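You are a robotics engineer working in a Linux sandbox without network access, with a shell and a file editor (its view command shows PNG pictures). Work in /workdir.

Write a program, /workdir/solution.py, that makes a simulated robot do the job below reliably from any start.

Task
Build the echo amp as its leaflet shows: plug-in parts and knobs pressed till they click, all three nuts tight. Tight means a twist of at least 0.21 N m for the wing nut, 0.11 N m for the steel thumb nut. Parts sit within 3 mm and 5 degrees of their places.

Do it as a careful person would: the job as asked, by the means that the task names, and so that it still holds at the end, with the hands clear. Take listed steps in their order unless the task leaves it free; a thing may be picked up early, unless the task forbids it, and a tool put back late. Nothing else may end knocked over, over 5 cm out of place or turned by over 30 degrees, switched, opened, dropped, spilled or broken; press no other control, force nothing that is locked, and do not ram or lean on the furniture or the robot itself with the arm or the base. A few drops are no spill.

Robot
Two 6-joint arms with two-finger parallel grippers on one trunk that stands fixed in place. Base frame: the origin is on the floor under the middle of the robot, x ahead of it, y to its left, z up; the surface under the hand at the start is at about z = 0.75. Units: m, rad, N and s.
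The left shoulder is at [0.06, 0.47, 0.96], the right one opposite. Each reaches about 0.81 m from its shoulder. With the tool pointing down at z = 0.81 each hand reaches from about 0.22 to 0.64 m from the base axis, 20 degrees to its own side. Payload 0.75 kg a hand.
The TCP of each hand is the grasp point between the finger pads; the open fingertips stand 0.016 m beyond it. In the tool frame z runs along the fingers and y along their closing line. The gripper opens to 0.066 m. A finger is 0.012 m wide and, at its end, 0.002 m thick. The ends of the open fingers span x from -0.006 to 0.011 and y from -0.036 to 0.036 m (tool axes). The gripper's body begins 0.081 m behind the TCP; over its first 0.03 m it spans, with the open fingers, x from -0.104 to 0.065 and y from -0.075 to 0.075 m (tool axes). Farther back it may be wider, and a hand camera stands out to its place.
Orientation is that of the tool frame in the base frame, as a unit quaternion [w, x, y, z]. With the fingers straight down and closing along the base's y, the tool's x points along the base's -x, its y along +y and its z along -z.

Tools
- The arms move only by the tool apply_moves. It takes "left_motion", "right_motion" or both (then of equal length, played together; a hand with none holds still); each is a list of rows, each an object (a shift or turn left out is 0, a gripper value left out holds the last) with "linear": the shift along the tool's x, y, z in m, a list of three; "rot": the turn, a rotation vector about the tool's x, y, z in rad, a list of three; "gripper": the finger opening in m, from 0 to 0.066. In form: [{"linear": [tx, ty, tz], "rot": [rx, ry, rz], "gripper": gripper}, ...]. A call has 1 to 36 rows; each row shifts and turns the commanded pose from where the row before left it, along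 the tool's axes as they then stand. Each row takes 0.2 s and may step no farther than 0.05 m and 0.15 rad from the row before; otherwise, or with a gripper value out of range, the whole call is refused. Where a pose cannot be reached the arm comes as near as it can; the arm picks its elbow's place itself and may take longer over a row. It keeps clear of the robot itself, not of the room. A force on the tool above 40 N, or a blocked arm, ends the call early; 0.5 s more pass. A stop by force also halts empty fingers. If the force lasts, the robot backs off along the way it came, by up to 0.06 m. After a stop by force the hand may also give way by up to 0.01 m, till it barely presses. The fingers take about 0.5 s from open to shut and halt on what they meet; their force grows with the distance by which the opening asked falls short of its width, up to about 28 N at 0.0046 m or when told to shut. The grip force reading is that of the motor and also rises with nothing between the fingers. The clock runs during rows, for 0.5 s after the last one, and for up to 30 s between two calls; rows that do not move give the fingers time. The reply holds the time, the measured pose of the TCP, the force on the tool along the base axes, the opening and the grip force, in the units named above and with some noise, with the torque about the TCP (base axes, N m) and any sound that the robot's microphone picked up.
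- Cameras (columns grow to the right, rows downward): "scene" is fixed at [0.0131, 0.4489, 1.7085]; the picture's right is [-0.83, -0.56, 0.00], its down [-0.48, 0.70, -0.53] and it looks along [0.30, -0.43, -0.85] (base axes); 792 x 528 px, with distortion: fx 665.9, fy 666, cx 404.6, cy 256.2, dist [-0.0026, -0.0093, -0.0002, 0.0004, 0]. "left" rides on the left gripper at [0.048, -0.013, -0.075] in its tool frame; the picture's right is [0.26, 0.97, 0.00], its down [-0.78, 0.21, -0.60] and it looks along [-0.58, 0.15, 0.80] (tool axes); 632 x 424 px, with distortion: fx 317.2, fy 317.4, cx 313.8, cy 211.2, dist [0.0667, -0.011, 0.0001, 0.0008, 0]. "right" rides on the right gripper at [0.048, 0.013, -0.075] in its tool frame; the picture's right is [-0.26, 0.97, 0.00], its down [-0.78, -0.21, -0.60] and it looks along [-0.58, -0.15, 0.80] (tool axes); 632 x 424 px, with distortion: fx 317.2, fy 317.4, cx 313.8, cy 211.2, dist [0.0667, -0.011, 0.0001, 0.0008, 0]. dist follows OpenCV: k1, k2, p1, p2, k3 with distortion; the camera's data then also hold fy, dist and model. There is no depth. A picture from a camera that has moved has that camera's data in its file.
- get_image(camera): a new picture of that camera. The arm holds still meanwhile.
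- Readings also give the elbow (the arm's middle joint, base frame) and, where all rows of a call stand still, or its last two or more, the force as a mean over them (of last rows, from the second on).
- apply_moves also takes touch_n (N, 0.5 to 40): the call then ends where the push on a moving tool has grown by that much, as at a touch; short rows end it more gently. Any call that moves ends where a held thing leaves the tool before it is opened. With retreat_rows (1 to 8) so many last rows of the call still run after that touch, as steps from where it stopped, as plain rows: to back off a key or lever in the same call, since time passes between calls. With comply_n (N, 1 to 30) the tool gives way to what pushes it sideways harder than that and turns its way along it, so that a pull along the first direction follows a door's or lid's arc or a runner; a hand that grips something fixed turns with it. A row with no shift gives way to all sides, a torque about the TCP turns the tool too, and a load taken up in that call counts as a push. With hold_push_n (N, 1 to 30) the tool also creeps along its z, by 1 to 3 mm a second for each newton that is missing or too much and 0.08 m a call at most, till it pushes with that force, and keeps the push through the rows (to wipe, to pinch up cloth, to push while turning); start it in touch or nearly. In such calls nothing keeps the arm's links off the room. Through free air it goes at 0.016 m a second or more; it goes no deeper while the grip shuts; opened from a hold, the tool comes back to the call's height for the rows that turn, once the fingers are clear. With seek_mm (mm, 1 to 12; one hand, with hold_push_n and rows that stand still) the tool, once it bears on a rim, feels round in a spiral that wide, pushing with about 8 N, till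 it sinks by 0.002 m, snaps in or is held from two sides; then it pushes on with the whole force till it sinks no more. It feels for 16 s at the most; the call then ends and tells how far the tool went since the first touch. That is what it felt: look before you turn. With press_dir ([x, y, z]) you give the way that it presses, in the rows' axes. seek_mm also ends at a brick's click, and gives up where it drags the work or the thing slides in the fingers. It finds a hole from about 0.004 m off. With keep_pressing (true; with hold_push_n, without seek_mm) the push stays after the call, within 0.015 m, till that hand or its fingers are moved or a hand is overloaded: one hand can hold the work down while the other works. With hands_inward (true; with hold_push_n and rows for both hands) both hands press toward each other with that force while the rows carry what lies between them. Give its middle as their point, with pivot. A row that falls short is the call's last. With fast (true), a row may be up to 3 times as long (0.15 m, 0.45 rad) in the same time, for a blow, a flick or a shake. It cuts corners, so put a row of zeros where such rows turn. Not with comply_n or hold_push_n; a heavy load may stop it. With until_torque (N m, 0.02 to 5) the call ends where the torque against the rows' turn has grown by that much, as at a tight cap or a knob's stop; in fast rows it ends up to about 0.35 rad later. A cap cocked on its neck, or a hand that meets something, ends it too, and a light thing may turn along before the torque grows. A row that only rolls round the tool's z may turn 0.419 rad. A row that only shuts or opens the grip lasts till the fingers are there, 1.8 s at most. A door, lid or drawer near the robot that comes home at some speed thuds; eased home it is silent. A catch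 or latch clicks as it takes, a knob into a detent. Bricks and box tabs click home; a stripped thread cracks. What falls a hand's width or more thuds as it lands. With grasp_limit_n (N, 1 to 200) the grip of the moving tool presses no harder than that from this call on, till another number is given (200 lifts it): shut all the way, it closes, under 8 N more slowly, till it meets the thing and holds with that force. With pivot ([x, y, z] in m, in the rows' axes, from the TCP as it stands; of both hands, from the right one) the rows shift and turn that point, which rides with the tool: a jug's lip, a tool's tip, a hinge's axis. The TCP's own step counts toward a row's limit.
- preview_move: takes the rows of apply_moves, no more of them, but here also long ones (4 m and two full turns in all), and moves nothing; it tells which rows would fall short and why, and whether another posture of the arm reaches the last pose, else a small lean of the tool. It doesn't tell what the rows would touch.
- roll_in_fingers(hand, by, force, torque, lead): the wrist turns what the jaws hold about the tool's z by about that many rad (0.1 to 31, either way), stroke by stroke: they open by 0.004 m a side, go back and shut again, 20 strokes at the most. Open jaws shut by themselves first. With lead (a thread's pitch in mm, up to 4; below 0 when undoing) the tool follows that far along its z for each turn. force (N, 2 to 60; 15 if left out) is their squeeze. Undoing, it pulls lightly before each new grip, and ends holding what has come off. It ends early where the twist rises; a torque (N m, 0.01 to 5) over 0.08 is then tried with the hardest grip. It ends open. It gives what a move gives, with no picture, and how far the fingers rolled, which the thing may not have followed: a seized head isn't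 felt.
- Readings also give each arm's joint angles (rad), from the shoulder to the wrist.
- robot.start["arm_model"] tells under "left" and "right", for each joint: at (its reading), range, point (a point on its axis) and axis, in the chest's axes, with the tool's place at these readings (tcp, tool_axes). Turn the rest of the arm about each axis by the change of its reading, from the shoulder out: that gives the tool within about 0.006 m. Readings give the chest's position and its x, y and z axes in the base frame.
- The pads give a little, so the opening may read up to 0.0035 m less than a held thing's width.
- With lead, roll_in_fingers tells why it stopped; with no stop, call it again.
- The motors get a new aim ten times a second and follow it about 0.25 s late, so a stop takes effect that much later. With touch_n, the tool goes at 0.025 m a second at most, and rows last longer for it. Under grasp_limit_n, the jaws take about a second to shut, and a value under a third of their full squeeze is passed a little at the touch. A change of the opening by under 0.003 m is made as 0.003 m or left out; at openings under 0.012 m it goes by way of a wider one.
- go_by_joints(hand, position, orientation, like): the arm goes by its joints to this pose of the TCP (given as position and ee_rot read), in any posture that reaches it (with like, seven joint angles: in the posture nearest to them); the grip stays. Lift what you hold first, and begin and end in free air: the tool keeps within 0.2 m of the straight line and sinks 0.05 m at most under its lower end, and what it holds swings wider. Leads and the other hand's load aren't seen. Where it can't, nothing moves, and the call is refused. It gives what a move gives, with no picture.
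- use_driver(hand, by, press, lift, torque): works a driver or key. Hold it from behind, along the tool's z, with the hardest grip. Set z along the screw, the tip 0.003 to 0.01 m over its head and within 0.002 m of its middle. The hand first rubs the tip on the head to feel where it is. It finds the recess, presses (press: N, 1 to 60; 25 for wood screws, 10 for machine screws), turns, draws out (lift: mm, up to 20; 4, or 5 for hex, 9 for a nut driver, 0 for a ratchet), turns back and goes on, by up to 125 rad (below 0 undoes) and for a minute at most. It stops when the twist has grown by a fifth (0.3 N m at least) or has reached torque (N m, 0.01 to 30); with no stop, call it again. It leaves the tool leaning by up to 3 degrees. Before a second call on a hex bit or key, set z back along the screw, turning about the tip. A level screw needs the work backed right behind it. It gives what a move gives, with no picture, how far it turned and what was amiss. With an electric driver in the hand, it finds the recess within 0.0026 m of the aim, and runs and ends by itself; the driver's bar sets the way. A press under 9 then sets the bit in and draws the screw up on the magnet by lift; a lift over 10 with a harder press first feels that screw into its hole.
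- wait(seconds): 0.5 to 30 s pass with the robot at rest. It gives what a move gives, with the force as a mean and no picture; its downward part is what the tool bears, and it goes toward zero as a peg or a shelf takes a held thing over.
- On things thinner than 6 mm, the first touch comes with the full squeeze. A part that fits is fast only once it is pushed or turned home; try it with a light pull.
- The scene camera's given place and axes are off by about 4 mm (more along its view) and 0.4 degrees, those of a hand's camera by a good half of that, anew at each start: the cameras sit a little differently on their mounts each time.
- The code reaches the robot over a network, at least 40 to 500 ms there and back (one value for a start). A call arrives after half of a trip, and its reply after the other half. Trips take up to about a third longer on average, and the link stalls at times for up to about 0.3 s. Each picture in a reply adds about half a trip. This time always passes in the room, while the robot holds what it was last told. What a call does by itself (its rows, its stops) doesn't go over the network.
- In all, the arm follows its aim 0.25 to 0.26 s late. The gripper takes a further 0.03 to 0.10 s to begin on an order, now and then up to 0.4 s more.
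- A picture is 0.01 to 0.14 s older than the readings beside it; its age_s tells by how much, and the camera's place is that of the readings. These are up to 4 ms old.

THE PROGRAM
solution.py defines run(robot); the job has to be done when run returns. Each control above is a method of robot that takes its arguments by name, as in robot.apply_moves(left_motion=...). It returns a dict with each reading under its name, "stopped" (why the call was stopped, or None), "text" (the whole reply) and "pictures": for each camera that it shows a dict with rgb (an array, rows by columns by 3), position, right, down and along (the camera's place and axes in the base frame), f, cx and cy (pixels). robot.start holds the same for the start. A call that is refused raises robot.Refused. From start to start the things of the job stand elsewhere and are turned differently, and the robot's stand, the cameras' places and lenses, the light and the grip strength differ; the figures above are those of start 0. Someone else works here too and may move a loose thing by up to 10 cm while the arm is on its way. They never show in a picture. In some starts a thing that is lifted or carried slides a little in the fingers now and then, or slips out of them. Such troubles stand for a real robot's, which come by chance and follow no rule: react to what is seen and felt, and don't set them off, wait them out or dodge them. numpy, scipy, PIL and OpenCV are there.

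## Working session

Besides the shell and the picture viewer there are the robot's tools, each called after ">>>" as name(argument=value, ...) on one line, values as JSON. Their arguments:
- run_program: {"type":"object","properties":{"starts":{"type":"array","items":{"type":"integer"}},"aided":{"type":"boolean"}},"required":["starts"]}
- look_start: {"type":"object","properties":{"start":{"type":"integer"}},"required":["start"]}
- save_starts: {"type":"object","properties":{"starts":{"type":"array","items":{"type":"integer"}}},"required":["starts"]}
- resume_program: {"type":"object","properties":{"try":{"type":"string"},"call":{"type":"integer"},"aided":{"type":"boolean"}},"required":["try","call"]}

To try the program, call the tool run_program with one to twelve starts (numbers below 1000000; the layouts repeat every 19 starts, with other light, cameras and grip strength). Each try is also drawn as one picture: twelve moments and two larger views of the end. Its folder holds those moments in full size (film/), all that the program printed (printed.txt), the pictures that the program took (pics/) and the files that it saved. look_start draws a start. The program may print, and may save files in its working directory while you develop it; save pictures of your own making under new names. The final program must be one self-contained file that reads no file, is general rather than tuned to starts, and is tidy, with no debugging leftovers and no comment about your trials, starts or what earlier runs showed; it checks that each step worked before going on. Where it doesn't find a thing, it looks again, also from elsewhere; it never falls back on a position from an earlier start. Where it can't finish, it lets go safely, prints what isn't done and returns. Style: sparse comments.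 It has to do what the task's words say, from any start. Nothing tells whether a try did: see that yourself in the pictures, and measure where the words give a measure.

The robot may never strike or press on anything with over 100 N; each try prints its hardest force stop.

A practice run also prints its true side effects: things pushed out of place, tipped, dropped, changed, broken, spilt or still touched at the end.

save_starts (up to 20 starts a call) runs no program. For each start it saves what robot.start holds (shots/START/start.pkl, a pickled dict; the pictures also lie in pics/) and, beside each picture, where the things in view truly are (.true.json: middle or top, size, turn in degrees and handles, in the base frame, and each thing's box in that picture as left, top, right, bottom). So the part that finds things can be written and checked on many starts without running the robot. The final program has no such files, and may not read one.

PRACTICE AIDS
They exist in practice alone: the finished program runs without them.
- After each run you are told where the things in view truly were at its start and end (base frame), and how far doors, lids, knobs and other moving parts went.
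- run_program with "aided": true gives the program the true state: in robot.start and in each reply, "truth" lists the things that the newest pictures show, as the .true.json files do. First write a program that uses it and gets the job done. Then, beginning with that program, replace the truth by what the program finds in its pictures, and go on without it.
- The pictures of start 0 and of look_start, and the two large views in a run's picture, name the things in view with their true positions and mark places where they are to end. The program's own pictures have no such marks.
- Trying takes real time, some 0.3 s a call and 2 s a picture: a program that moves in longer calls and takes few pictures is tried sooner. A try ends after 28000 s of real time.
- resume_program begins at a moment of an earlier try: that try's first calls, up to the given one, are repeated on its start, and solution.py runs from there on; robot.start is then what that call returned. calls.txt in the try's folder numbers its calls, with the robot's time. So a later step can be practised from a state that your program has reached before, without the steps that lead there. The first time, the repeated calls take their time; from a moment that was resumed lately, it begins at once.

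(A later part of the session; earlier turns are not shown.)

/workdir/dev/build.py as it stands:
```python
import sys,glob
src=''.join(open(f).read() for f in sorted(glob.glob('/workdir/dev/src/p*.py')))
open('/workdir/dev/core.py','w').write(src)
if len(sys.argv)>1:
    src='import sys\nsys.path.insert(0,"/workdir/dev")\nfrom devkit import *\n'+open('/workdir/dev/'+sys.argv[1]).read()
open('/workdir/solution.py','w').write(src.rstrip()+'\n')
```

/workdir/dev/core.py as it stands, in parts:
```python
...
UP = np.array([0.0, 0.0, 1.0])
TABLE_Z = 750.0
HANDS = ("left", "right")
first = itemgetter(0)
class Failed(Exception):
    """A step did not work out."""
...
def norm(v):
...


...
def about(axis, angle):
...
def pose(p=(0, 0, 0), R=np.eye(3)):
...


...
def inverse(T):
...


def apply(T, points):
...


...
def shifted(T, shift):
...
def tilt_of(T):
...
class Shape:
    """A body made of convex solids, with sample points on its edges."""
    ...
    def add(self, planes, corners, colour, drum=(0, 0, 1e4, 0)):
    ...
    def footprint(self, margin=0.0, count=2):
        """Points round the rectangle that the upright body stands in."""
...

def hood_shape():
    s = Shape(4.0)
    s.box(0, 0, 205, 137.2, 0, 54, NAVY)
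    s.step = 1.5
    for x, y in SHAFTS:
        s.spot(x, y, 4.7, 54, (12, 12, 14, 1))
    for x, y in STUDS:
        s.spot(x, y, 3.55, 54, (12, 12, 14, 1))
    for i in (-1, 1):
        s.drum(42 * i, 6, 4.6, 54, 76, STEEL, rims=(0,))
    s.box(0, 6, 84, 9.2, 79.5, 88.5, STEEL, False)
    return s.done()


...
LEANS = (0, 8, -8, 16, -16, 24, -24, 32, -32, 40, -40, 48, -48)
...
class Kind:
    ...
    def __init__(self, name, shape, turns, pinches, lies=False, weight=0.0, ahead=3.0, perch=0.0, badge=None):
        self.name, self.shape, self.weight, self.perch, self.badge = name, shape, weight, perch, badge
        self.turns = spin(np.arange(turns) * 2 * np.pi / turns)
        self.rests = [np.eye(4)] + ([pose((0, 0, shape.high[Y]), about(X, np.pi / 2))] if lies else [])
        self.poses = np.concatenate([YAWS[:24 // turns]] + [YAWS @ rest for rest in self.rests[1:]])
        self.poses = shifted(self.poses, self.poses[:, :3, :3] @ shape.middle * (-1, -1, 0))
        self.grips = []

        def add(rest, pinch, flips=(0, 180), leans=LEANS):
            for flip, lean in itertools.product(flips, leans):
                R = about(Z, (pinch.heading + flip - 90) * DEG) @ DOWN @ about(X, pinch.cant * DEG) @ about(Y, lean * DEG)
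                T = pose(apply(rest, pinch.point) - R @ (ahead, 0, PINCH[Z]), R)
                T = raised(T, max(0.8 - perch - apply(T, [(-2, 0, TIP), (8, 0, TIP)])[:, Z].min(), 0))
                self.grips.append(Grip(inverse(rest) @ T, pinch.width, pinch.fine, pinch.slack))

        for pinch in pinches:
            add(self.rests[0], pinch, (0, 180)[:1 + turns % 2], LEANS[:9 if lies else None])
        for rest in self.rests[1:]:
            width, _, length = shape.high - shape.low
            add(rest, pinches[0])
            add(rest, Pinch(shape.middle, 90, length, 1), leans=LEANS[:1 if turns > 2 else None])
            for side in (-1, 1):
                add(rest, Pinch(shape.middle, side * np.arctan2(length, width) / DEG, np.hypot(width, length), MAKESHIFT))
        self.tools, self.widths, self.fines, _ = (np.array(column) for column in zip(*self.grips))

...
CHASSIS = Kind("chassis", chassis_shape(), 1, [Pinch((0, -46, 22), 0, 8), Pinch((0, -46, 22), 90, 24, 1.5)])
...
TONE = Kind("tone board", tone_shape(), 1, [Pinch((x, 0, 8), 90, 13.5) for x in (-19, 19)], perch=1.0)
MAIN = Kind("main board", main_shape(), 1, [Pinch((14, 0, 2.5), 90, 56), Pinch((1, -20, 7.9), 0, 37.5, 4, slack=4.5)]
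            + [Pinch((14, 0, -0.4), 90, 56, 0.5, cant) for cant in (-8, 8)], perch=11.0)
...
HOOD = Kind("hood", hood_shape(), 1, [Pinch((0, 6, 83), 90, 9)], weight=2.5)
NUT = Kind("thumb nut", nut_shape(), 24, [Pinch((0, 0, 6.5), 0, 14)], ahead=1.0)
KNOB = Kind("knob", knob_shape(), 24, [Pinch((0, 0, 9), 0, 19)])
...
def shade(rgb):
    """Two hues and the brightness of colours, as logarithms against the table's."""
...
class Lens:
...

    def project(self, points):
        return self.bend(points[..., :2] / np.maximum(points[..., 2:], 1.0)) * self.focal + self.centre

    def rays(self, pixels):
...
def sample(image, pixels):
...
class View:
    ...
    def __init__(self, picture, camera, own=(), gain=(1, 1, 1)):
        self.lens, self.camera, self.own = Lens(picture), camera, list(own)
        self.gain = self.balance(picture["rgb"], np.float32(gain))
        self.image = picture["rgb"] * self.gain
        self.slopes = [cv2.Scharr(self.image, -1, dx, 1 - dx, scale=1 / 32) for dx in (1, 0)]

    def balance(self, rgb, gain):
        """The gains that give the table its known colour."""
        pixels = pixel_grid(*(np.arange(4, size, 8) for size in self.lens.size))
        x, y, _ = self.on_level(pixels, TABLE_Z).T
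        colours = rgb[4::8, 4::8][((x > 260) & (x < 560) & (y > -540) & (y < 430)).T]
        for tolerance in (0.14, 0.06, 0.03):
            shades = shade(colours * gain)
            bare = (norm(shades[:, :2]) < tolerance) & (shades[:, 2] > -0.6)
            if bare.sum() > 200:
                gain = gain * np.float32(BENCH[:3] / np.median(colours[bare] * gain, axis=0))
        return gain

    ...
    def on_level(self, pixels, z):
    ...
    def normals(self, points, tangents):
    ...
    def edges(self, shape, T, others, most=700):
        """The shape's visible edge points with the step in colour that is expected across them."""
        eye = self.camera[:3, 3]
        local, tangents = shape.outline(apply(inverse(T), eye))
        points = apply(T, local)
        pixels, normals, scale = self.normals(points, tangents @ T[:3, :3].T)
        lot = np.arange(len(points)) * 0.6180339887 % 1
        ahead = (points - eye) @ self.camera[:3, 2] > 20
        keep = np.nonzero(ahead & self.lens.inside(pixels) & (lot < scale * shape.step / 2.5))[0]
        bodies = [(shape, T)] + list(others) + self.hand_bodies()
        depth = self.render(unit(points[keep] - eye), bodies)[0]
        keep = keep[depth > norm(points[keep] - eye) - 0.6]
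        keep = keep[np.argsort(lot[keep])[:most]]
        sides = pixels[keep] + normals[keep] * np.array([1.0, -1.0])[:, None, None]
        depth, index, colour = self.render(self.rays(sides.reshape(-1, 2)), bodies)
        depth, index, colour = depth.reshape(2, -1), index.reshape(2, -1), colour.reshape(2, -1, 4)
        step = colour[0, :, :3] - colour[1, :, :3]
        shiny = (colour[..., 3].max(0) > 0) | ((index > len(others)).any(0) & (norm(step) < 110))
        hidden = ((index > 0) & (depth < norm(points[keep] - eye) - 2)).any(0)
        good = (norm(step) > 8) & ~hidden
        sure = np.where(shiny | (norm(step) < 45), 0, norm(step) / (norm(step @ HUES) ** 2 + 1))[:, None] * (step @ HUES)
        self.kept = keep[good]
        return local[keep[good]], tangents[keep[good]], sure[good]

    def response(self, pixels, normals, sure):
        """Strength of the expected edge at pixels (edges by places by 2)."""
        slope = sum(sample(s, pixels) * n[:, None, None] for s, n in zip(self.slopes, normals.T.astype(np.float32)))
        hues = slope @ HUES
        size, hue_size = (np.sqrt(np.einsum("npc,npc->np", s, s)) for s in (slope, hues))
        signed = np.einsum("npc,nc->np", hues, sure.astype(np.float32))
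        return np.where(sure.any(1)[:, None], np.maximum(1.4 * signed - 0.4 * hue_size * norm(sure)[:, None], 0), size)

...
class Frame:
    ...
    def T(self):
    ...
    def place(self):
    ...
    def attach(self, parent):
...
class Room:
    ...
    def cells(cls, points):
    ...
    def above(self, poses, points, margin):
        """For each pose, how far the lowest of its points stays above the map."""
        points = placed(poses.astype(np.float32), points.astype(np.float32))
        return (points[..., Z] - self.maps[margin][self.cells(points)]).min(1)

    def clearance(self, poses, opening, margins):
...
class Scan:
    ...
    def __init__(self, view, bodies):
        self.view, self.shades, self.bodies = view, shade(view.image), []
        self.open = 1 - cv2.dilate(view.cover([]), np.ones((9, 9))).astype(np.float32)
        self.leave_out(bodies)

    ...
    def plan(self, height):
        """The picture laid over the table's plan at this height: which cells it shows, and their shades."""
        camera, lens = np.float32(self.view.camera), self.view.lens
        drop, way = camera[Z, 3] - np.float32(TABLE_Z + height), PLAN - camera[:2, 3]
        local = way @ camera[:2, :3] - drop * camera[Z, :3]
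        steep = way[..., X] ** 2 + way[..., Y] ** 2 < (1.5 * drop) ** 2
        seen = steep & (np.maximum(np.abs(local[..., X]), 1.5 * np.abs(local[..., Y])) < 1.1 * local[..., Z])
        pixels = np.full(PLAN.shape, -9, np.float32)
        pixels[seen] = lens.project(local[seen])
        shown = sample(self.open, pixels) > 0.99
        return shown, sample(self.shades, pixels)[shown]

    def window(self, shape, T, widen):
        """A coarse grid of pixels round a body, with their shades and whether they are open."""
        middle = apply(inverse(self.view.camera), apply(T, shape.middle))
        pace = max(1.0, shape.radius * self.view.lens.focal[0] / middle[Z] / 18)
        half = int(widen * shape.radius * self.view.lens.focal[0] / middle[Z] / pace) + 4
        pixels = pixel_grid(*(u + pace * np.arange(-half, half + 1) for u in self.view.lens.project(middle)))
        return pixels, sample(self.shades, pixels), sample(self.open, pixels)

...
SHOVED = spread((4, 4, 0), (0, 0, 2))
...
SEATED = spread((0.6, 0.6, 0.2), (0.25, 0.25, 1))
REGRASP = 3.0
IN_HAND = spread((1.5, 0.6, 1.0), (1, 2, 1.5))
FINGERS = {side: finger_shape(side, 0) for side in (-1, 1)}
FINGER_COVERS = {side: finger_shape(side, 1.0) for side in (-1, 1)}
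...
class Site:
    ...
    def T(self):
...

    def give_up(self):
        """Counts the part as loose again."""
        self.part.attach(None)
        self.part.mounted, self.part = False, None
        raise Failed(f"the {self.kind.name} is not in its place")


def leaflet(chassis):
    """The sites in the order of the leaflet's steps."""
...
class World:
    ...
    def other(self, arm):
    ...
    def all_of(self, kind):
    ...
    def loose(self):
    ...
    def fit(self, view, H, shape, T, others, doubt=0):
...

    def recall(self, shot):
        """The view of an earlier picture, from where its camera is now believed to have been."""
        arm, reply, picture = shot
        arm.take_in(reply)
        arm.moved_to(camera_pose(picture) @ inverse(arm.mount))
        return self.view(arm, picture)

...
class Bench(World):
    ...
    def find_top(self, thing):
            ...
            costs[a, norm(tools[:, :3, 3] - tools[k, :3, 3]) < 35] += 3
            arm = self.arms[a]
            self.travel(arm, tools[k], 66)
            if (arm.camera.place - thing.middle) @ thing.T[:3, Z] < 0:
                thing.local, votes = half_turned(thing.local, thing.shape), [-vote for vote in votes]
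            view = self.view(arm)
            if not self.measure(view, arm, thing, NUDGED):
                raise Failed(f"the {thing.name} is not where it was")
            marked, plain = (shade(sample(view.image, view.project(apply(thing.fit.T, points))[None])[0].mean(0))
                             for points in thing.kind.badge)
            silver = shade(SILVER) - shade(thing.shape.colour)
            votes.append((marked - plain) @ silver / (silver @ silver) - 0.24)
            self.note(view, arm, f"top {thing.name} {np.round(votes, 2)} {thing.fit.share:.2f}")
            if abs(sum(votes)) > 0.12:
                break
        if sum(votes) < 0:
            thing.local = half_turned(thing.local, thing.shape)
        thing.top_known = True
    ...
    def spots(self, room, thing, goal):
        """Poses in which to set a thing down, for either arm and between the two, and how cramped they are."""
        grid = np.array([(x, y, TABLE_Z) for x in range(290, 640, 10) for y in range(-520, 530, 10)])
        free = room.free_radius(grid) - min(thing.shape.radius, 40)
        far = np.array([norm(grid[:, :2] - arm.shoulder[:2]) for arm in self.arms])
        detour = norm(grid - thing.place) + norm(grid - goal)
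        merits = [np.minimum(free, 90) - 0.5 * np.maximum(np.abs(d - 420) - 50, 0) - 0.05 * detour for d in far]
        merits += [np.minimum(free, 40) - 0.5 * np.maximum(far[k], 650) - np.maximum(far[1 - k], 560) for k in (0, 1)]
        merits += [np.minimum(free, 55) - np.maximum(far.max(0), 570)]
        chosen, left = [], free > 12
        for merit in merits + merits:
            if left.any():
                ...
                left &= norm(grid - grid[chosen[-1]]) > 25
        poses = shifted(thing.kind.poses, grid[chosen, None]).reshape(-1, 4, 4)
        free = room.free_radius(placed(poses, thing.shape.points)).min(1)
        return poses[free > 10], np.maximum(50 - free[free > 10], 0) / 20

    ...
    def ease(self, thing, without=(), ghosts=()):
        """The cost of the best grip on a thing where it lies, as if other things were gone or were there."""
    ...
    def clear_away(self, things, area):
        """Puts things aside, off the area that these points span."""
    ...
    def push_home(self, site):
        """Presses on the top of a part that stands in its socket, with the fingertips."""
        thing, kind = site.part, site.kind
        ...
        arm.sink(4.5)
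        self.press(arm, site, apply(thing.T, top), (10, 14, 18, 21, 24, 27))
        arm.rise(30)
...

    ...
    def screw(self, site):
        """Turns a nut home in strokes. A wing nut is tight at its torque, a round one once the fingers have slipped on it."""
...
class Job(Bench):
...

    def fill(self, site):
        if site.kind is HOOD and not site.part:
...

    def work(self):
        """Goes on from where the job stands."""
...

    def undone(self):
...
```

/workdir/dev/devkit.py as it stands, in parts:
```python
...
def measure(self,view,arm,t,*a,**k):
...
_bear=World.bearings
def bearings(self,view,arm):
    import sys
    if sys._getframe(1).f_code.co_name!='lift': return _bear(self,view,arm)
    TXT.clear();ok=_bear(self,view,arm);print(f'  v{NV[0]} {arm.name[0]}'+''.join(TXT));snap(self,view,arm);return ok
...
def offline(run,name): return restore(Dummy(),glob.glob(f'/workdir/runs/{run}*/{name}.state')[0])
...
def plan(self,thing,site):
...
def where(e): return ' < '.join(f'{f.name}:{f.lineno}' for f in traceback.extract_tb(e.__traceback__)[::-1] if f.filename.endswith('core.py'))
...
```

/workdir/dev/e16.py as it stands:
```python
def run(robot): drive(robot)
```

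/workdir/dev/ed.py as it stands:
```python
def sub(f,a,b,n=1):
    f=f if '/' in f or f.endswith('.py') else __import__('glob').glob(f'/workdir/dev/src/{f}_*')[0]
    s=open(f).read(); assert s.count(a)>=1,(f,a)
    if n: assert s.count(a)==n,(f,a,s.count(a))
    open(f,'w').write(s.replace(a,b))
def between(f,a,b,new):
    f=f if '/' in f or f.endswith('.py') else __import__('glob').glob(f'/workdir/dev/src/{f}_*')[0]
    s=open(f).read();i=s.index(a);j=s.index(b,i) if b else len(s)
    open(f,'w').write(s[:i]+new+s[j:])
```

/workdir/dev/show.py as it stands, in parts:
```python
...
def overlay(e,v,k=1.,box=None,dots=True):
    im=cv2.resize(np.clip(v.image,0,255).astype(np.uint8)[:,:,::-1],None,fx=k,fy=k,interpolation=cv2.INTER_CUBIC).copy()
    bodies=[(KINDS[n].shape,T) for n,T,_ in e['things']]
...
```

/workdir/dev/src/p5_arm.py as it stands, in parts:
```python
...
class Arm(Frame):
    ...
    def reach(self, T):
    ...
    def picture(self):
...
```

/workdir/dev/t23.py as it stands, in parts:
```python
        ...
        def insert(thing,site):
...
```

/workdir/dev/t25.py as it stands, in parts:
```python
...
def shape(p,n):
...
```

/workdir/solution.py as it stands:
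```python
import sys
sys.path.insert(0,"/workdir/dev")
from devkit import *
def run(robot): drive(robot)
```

View /tmp/a.png

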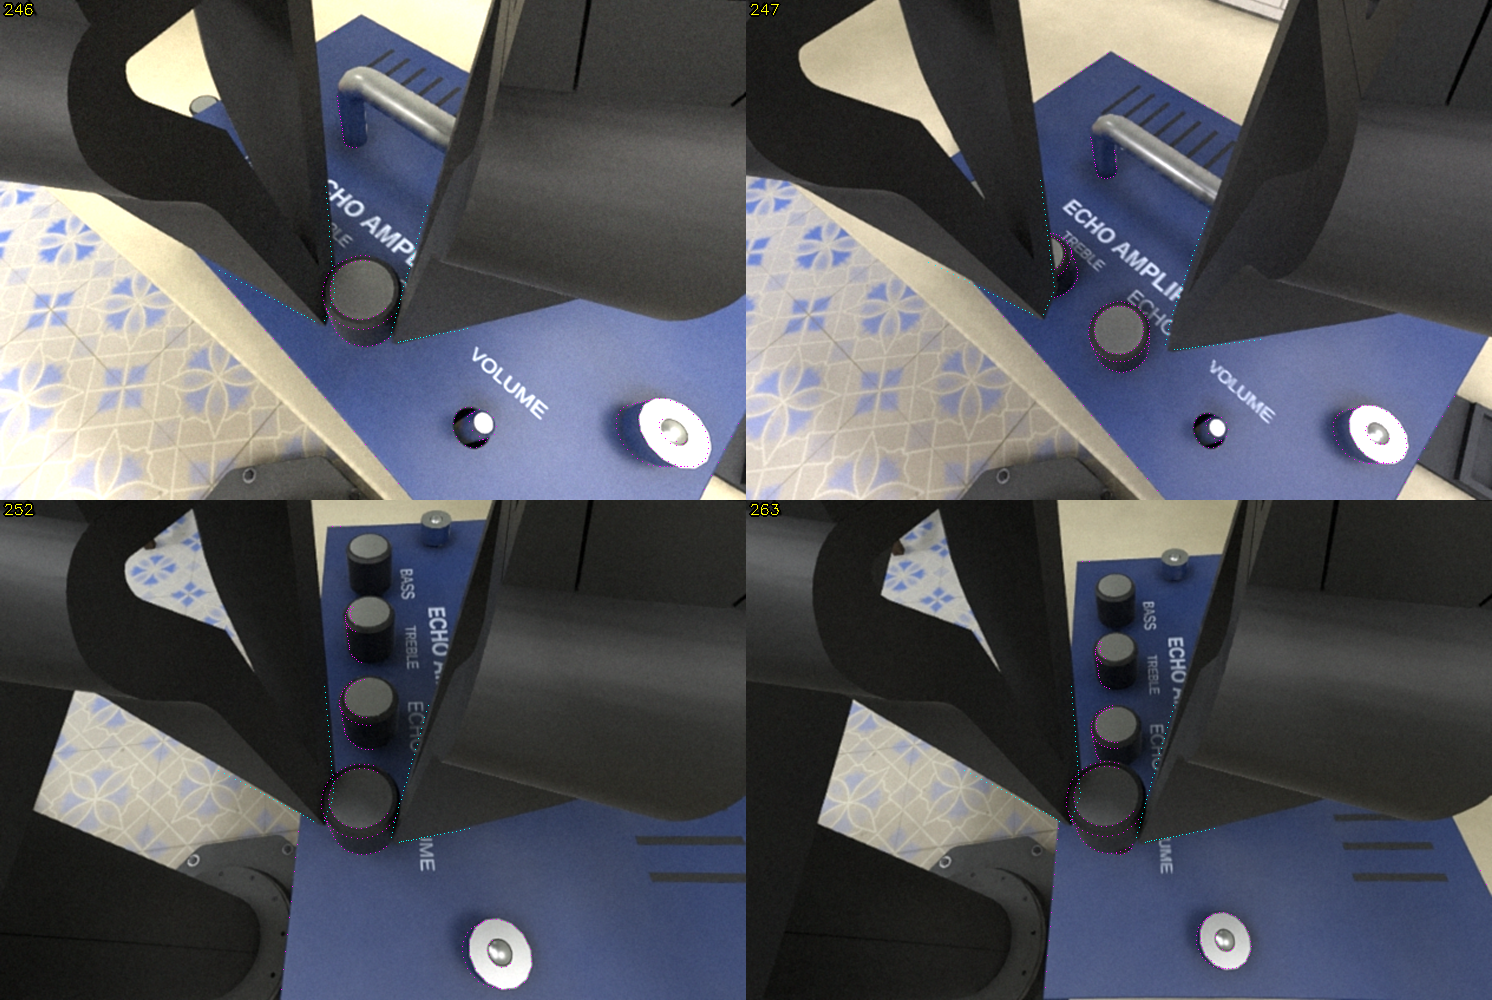

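```bash
cd /workdir/dev
python3 - <<'E'
from ed import *
sub('p3','''        self.lens, self.camera, self.own = Lens(picture), camera, list(own)
        self.gain = self.balance(picture["rgb"], np.float32(gain))
        self.image = picture["rgb"] * self.gain
        self.slopes = [cv2.Scharr(self.image, -1, dx, 1 - dx, scale=1 / 32) for dx in (1, 0)]

    def balance(self, rgb, gain):
''','''        self.lens, self.camera, self.own = Lens(picture), camera, list(own)
        self.rgb = np.ascontiguousarray(picture["rgb"], np.uint8)
        self.gain = self.balance(np.float32(gain))
        self.slopes = [cv2.Scharr(self.rgb, cv2.CV_16S, dx, 1 - dx) for dx in (1, 0)]

    def balance(self, gain):
''')
sub('p3','''        colours = rgb[4::8, 4::8][''','''        colours = self.rgb[4::8, 4::8][''')
sub('p3','''    def project(self, points):
        return self.lens.project(apply(inverse(self.camera), points))
''','''    def shades(self, pixels):
        return shade(sample(self.rgb, pixels) * self.gain)

    def project(self, points):
        return self.lens.project(apply(inverse(self.camera), points))
''')
sub('p3','''for s, n in zip(self.slopes, normals.T.astype(np.float32)))
''','''for s, n in zip(self.slopes, normals.T.astype(np.float32)))
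        slope *= self.gain / 32
''')
sub('p3','''        shiny = (colour[..., 3].max(0) > 0) | ((index > len(others)).any(0) & (norm(step) < 110))
''','''        floor = (index < 0).any(0) & (self.on_level(pixels[keep], TABLE_Z)[:, X] < TABLE_EDGE)
        vague = floor | (colour[..., 3].max(0) > 0) | ((index > len(others)).any(0) & (norm(step) < 110))
''')
sub('p3','np.where(shiny | (norm','np.where(vague | (norm')
sub('p1','TABLE_Z = 750.0\n','TABLE_Z, TABLE_EDGE = 750.0, 265.0\n')
sub('p3','(x > 260) &','(x > TABLE_EDGE) &')
sub('p7','self.view, self.shades, self.bodies = view, shade(view.image), []','self.view, self.bodies = view, []')
sub('p7','return shown, sample(self.shades, pixels)[shown]','return shown, shade(sample(self.view.rgb, pixels)[shown] * self.view.gain)')
sub('p7','return pixels, sample(self.shades, pixels), sample','return pixels, self.view.shades(pixels), sample')
sub('p9','''(shade(sample(view.image, view.project(apply(thing.fit.T, points))[None])[0].mean(0))
                             for points in thing.kind.badge)''','''(view.shades(view.project(apply(thing.fit.T, points))[None])[0].mean(0)
                             for points in thing.kind.badge)''')
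sub('p2','''def hood_shape():
    s = Shape(4.0)''','''def hood_shape():
    s = Shape(2.0)''')
between('p8','    def bearings(','    def recall(','''    def bearings(self, view, arm, but=None):
        """Measures parts of the amp, which may have slid as a whole. Tells whether one was seen."""
        seen = False
        for kind in LARGE_MARKS + SMALL_MARKS:
            for mark in self.all_of(kind):
                if mark.mounted and mark is not but:
                    seen |= self.measure(view, arm, mark, SHOVED if kind in LARGE_MARKS and not seen else None)
        return seen

    def look(self, arm, thing, doubt=None, at_amp=False):
        """Measures a thing in a new picture, and the amp too if asked. Tells whether they were seen; a large thing may hide the amp."""
        view = self.view(arm)
        placed = not at_amp or self.bearings(view, arm, thing) or thing.shape.radius > 50
        return self.measure(view, arm, thing, doubt) and placed

''')
sub('p8','REGRASP = 3.0\n','REGRASP = 3.0\nLARGE_MARKS, SMALL_MARKS = (HOOD, MAIN, CHASSIS), (TONE, NUT, KNOB)\n')
sub('devkit.py','''def bearings(self,view,arm):
    import sys
    if sys._getframe(1).f_code.co_name!='lift': return _bear(self,view,arm)''','''def bearings(self,view,arm,*a):
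    import sys
    if sys._getframe(1).f_code.co_name!='lift': return _bear(self,view,arm,*a)''')
sub('show.py','np.clip(v.image,0,255)','np.clip(v.rgb*v.gain,0,255)')
E
grep -n 'image\b' src/*.py t18.py t23.py t24.py; cat t18.py t23.py sv.py
```

```text
src/p3_vision.py:62:def sample(image, pixels):
src/p3_vision.py:64:    return cv2.remap(image, pixels[..., 0], pixels[..., 1], cv2.INTER_LINEAR, borderMode=cv2.BORDER_CONSTANT)
src/p5_arm.py:233:        picture = self.robot.get_image(camera=self.name)["pictures"][self.name]
from t11 import *
from sheet import sheet,lab
def draw(b,room=None,extra=()):
    m=(room or b.room()).maps[0];im=np.full(m.shape+(3,),255,np.uint8);im[m<750]=170
    k=m>750;im[k]=cv2.applyColorMap(np.clip((m[k]-750)*2.5+20,0,255).astype(np.uint8),cv2.COLORMAP_JET)[:,0]
    for pts in extra: cv2.polylines(im,[(pts[:,:2]-Room.CORNER)[:,::-1].round().astype(np.int32)],True,(0,0,0),2)
    return cv2.resize(im[100:700,150:1600][::-1,::-1],None,fx=.4,fy=.4,interpolation=cv2.INTER_AREA)
def dump(b,f):
    for t in b.things: t.fit=None
    with open(f,'wb') as f: p=P(f);p.robot=b.robot;p.dump(b)
if __name__=='__main__':
  for n in sys.argv[1:]:
    b,shots,truth=prep(n);t0=time.time();b.take_stock(shots)
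    print('\n  ',n,chk(b,truth,[CHASSIS,*KIT]),len(b.things),round(time.time()-t0));dump(b,f'/tmp/all{n}.state')
# offline dry run of the plans
from t18 import *
def dry(b,verbose=False):
    b.__class__=Job;b.ground[:141]=np.minimum(b.ground[:141],749)
    ch=b.chassis;b.sites=leaflet(ch);out=[]
    def lift(thing,site):
        b.unblock(thing);arm,g,tu,stop=core_plan(b,thing,site);thing.local=thing.local@tu;G=thing.T@thing.kind.tools[g]
        out.append(('' if site else thing.name[:4]+':')+f'{arm.name[0]}{180-tilt_of(G)/DEG:.0f}'+(f'>{180-tilt_of((site.T if stop is None else stop)@thing.kind.tools[g])/DEG:.0f}'))
        if stop is None: out[-1]+=f'({b.total:.0f})';return arm
        thing.local=stop
    b.lift=lift
    def haul(chassis,goal):
        costs=b.costs(b.room([chassis]),CHASSIS,[chassis.T,goal],0.3).sum(0)[...,0];out.append(f'haul{costs.min():.1f}');chassis.local=goal
    b.haul=haul
    b.make_room()
    for site in b.sites:
        out.append('|'+site.kind.name[:4])
        def insert(thing,site):
            try: b.fetch(thing,site)
            except Failed as e: out.append('FAILED!!!');print('  ',thing.name,thing.middle.round(),'here');why(b,thing,thing.T);print('   site',site.T[:3,3].round());why(b,thing,site.T,top=2)
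            site.part,thing.mounted,site.done=thing,True,True;thing.reset(site.base,site.local,SEATED)
        b.insert=insert;b.screw=lambda s:0
        b.fill(site)
    if '-q' not in os.environ.get('Q',''): print('   ',' '.join(out))
import devkit;core_plan=devkit._plan
if __name__=='__main__':
  for n in sys.argv[1:]:
    b=restore(Dummy(),f'/tmp/all{n}.state');print(n,int(n)%19,b.chassis.place.round())
    dry(b)
from devkit import *
from sheet import sheet,lab
def load(n):
    start,log=pickle.load(open(sorted(glob.glob(f'/workdir/runs/*_start{n}/survey.pkl'))[-1],'rb'))
    for p in list(start['pictures'].values())+[e['pic'] for e in log]: p['rgb']=cv2.imdecode(p['rgb'],1)
    return start,log
if __name__=='__main__':
    import sys
    start,log=load(sys.argv[1])
    sheet([lab(cv2.resize(e['pic']['rgb'][:,:,::-1],None,fx=.45,fy=.45,interpolation=cv2.INTER_AREA),i) for i,e in enumerate(log)],6)
    seen={}
    for e in log:
        for t in e['truth']: seen[(t['name'],tuple(t['centre']))]=t
    for t in seen.values():
        if not kind_of(t['name']): print({k:v for k,v in t.items() if k!='box'})
```

```bash
cd /workdir/dev; cat t11.py; python3 - <<'E'
from ed import *
sub('p2','''        self.grips = []

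''','''        self.flip, self.grips = pose(shape.high * UP, about(X, np.pi)), []

''')
sub('p2','''            add(rest, pinches[0])
''','''            add(rest, pinches[0])
            for pinch in pinches:
                add(self.flip, pinch._replace(point=apply(self.flip, pinch.point)), (0,), LEANS[:5])
''')
sub('p9','''        poses = shifted(thing.kind.poses, grid[chosen, None]).reshape(-1, 4, 4)
''','''        poses = thing.kind.poses
        if tilt_of(thing.T) > 2.5:
            poses = np.r_[poses, poses[tilt_of(poses) < 1] @ thing.kind.flip]
        poses = shifted(poses, grid[chosen, None]).reshape(-1, 4, 4)
''')
sub('p9','(10, 14, 18, 21, 24, 27)','(10, 14, 18, 21)')
sub('p8','''    def give_up(self):
        """Counts the part as loose again."""
        self.part.attach(None)
        self.part.mounted, self.part = False, None
        raise''','''    def disown(self):
        """Counts the part as loose again."""
        self.part.attach(None)
        self.part.mounted, self.part = False, None

    def give_up(self):
        self.disown()
        raise''')
between('pA','    def fill(','    def work(','''    def make_way(self, site):
        """Puts aside the loose things that the hood would put out of reach."""
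        hood = self.all_of(HOOD)[0]
        near = [thing for thing in self.loose() if thing is not hood and norm(thing.place - site.T[:3, 3]) < 220]
        self.clear_away([thing for thing in near if self.ease(thing, [hood], [(hood.shape, site.T)]) > 5],
                        apply(site.T, hood.shape.footprint(30)))

    def pick(self, site):
        """The part for a site. Like parts are shared out from right to left."""
        spare = sorted((thing for thing in self.loose() if thing.kind is site.kind), key=lambda thing: thing.place[Y])
        places = sorted(other.T[Y, 3] for other in self.sites if other.kind is site.kind and not other.part)
        return spare[places.index(site.T[Y, 3])]

    def fill(self, site):
        """Does one step of the leaflet. A part that will not click is taken out, and turned over if it may be upside down."""
        thing = site.part or self.pick(site)
        if site.kind is HOOD and not site.part:
            self.make_way(site)
        for _ in range(3):
            if not site.part:
                self.insert(thing, site)
            if site.torque:
                self.screw(site)
            elif site.clicks and not site.done:
                self.push_home(site)
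            if site.done:
                return
            site.disown()
            if not site.clicks:
                break
            if len(site.kind.rests) > 1:
                thing.local = thing.local @ site.kind.flip
        raise Failed(f"the {site.kind.name} is not seated")

''')
E
python3 build.py e16.py; /usr/bin/time -f '%M kB %U s' python3 t18.py 20 22 35 2>&1 | cut -c1-420; /usr/bin/time -f '%M kB %U s' python3 t23.py 20 22 2>&1 | cut -c1-700
```

```text
from t10 import *
import contextlib
def chk(b,truth,kinds):
    out=''
    for k in kinds:
        ts=[t for t in truth if kind_of(t['name']) is k];got=b.all_of(k)
        for t in ts:
            T=truth_pose(t);g=min(got,key=lambda g:norm(g.middle-apply(T,k.shape.middle)),default=None)
            if g is None: out+=f' {k.name[:5]} MISSING';continue
            d=g.middle-apply(T,k.shape.middle);per=2*np.pi/len(k.turns) if t['tilt']<45 else np.pi
            dy=wrap(yaw_of(g.T)-yaw_of(T),per)/DEG if per>1 else 0
            bad=norm(d)>6 or abs(dy)>6 or abs(tilt_of(g.T)/DEG-t['tilt'])>10
            if norm(d)>15 or abs(dy)>5 or abs(tilt_of(g.T)/DEG-t['tilt'])>10: out+=f' {k.name[:5]}{d.round()}{dy:.0f}/{tilt_of(g.T)/DEG-t["tilt"]:.0f}'
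    return out
def prep(n):
    b,start,log,truth=replay(n)
    for a in b.arms: b.measure_fingers(a,start['pictures'][a.name])
    shots=[(b.arms[e['hand']=='right'],e['reply'],e['pic']) for e in log]
    return b,shots,truth
if __name__=='__main__':
  for n in sys.argv[1:]:
    b,shots,truth=prep(n);t0=time.time()
    b.anchor(shots)
    allowed=PLAN[...,0]<660
    for k in (HOOD,MAIN,TONE):
        b.discover(shots,b.scans(shots),k,1,allowed)
    print(n,chk(b,truth,(CHASSIS,HOOD,MAIN,TONE)),round(time.time()-t0))
    for t in b.things: t.fit=None
    class Rb: calls=0
    for a in b.arms: a.robot=b.robot
    with open(f'/tmp/big{n}.state','wb') as f: p=P(f);p.robot=b.robot;p.dump(b)
bash: line 315: /usr/bin/time: No such file or directory
bash: line 315: /usr/bin/time: No such file or directory
```

```bash
cd /workdir/dev; cat > mem.py <<'E'
import sys,runpy,resource,time
sys.argv=sys.argv[1:];runpy.run_path(sys.argv[0],run_name='__main__');print('peak MB',resource.getrusage(0).ru_maxrss//1024,'cpu',round(time.process_time()))
E
(python3 mem.py t18.py 20 22 2>&1 | cut -c1-420) & python3 mem.py t18.py 35 33 2>&1 | cut -c1-420; wait;  python3 mem.py t23.py 20 22 2>&1 | cut -c1-700
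```

```text
|hood 1.51* 0.45 0.20|main 1.32* 0.16 0.14|tone 1.09* 0.19 0.14|ring 1.37* 0.14 0.04|heat 1.63* 0.68 0.64|clam 1.56* 0.60 0.56|blue 1.30* 0.47 0.45|red  1.11* 0.32 0.31|rela 1.55* 0.45 0.24|capa 1.36* 1.35* 0.78 0.73|fuse 1.43*|knob 1.53* 1.47* 1.45* 1.45* 0.73 0.73|wing 1.07* 0.88 0.84|thum 1.35* 1.21* 0.65 0.65
   35  20 68
|hood 1.53* 0.51 0.35|main 1.26* 0.14 -0.03|tone 1.28* 0.14 0.07|ring 1.43* 0.23 0.10|heat 1.58* 0.97 0.58|clam 1.57* 0.69 0.67|blue 1.10* 0.52 0.45|red  1.13* 0.36 0.26|rela 1.54* 0.66 0.23|capa 1.41* 1.39* 0.58 0.50|fuse 1.60*|knob 1.46* 1.41* 1.38* 1.37* 0.63 0.61|wing 1.25* 0.84 0.80|thum 1.39* 1.30* 0.66 0.53
   33  20 68
peak MB 271 cpu 136
|hood 1.53* 0.29 0.20|main 1.41* 0.21 0.01|tone 1.26* 0.16 0.13|ring 1.41* 0.19 0.16|heat 1.46* 0.83 0.71|clam 1.71* 0.70 0.62|blue 1.16* 0.46 0.44|red  1.21* 0.30 0.29|rela 1.59* 0.55 0.22|capa 1.38* 1.29* 0.84 0.72|fuse 1.65*|knob 1.54* 1.53* 1.50* 1.47* 0.88 0.86|wing 1.38* 0.87 0.79|thum 1.32* 1.31* 0.66 0.61
   20  20 59
|hood 1.46* 0.38 0.20|main 1.28* 0.19 0.12|tone 1.20* 0.17 0.17|ring 1.41* 0.17 0.17|heat 1.58* 0.70 0.69|clam 1.55* 0.65 0.59|blue 1.06* 0.34 0.32|red  1.15* 0.30 0.27|rela 1.55* 0.36 0.35|capa 1.38* 1.25* 0.68 0.39|fuse 1.54* 0.24 0.22|knob 1.49* 1.48* 1.43* 1.41* 0.81 0.69|wing 1.22* 0.84 0.79|thum 1.25* 1.19* 0.78 0.59
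   22  20 79
peak MB 270 cpu 138
20 1 [469.  67. 750.]

Traceback (most recent call last):
  File "/workdir/dev/mem.py", line 2, in <module>
    sys.argv=sys.argv[1:];runpy.run_path(sys.argv[0],run_name='__main__');print('peak MB',resource.getrusage(0).ru_maxrss//1024,'cpu',round(time.process_time()))
                          ~~~~~~~~~~~~~~^^^^^^^^^^^^^^^^^^^^^^^^^^^^^^^^^
  File "t23.py", line 29, in <module>
    dry(b)
    ~~~^^^
  File "t23.py", line 15, in dry
    b.make_room()
    ~~~~~~~~~~~^^
  File "/workdir/dev/devkit.py", line 147, in make_room
    def make_room(self): print();save(self,f's1_{NS[0]}');_mr(self)
                                 ~~~~^^^^^^^^^^^^^^^^^^^^
  File "/workdir/dev/devkit.py", line 65, in save
    with open(name+'.state','wb') as f: p=P(f);p.robot=b.robot;p.dump(b)
                                                               ~~~~~~^^^
AttributeError: Can't get local object 'dry.<locals>.lift'
```

```bash
cd /workdir/dev; sed -i 's/^import devkit;core_plan=devkit._plan/import devkit;core_plan=devkit._plan;devkit.save=lambda *a:0/' t23.py; python3 mem.py t23.py 20 22 2>&1 | grep -v '=====' | cut -c1-700; python3 - <<'E'
from devkit import *
import devkit
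b=offline('051_start5','f1');site=b.undone()[0];th=site.part;site.disown();th.local=th.local@th.kind.flip
for i in range(7):
    arm,g,tu,stop=b.plan(th,site);th.local=th.local@tu
    if stop is None: break
    th.local=stop
import resource;print(resource.getrusage(0).ru_maxrss//1024)
E
```

```text
20 1 [469.  67. 750.]

   berth [-140.  -10.    0.] 11.7 stay 113.8 ['ring transformer', 'thumb nut']
   berth [0. 0. 0.] 7.2 stay 7.2 []
    ring:l0>0 thum:r0>0 haul0.0 |ring l0>0(0) |clam l0>0(0) |wing l0>0(0) |tone r0>0(0) |main r0>0(0) |fuse r32>32 r40>50 r0>0(0) |rela r0>0(0) |capa r40>50 l0>0(0) |capa r0>0 r40>50 l0>0(0) |heat r0>0 r40>50 r8>8(0) |blue r8>8(0) |red  r0>0(0) |hood l0>0(0) |thum l16>16 l0>0(0) |thum r0>0(0) |knob l0>0(0) |knob l0>0(0) |knob l0>0(0) |knob l8>8(0)
22 3 [522.   1. 750.]

   berth [-160.   10.    0.] 8.8 stay 326.0 ['ring transformer', 'capacitor']
   berth [0. 0. 0.] 4.1 stay 4.1 []
    ring:l1>0 capa:r0>0 haul1.5 |ring l0>0(0) |clam l0>0(0) |wing l0>0(0) |tone r0>0(0) |main r8>8(4) |fuse r32>32 r40>50 r0>0(0) |rela r0>0(0) |capa r0>0 r40>50 r8>8(0) |capa r0>0 r40>50 r8>8(0) |heat r0>0 r40>50 r0>0(0) |blue r0>0(0) |red  r0>0(0) |hood l0>0(0) |thum r24>24 l24>24 l0>0(0) |thum r0>0(0) |knob l0>0(0) |knob l0>0(0) |knob l0>0(0) |knob l8>8(0)
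peak MB 495 cpu 35
PLAN heat sink right grip 50 14.0 tilt 8 at [374.  16. 801.] stop (array([ 500., -300.,  782.]), 180) cost 25.1 1.1s
PLAN heat sink right grip 40 40.0 tilt 50 at [ 500. -300.  782.] stop (array([ 506., -322.,  757.]), 90) cost 21.9 1.1s
PLAN heat sink right grip 18 40.0 tilt 0 at [ 506. -322.  757.] stop (array([ 534., -338.,  757.]), 90) cost 11.1 1.0s
PLAN heat sink right grip 27 40.0 tilt 40 at [ 534. -338.  757.] stop (array([ 500., -310.,  750.]), 0) cost 8.1 1.0s
PLAN heat sink right grip 10 14.0 tilt 8 at [ 500. -310.  750.] stop None cost 0.3 0.0s
327
```

```bash
cd /workdir/dev; python3 - <<'E'
from ed import *
sub('p6','''        points = placed(poses.astype(np.float32), points.astype(np.float32))
        return (points[..., Z] - self.maps[margin][self.cells(points)]).min(1)
''','''        batches = (placed(np.float32(poses[k:k + 200]), np.float32(points)) for k in range(0, len(poses), 200))
        return np.concatenate([(batch[..., Z] - self.maps[margin][self.cells(batch)]).min(1) for batch in batches])
''')
E
python3 build.py e16.py;python3 mem.py t23.py 20 22 2>&1 | grep -v '=====' | cut -c1-100
```

```text
20 1 [469.  67. 750.]

   berth [-140.  -10.    0.] 11.7 stay 113.8 ['ring transformer', 'thumb nut']
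   berth [0. 0. 0.] 7.2 stay 7.2 []
    ring:l0>0 thum:r0>0 haul0.0 |ring l0>0(0) |clam l0>0(0) |wing l0>0(0) |tone r0>0(0) |main r0>0(0
22 3 [522.   1. 750.]

   berth [-160.   10.    0.] 8.8 stay 326.0 ['ring transformer', 'capacitor']
   berth [0. 0. 0.] 4.1 stay 4.1 []
    ring:l1>0 capa:r0>0 haul1.5 |ring l0>0(0) |clam l0>0(0) |wing l0>0(0) |tone r0>0(0) |main r8>8(4
peak MB 263 cpu 28
```

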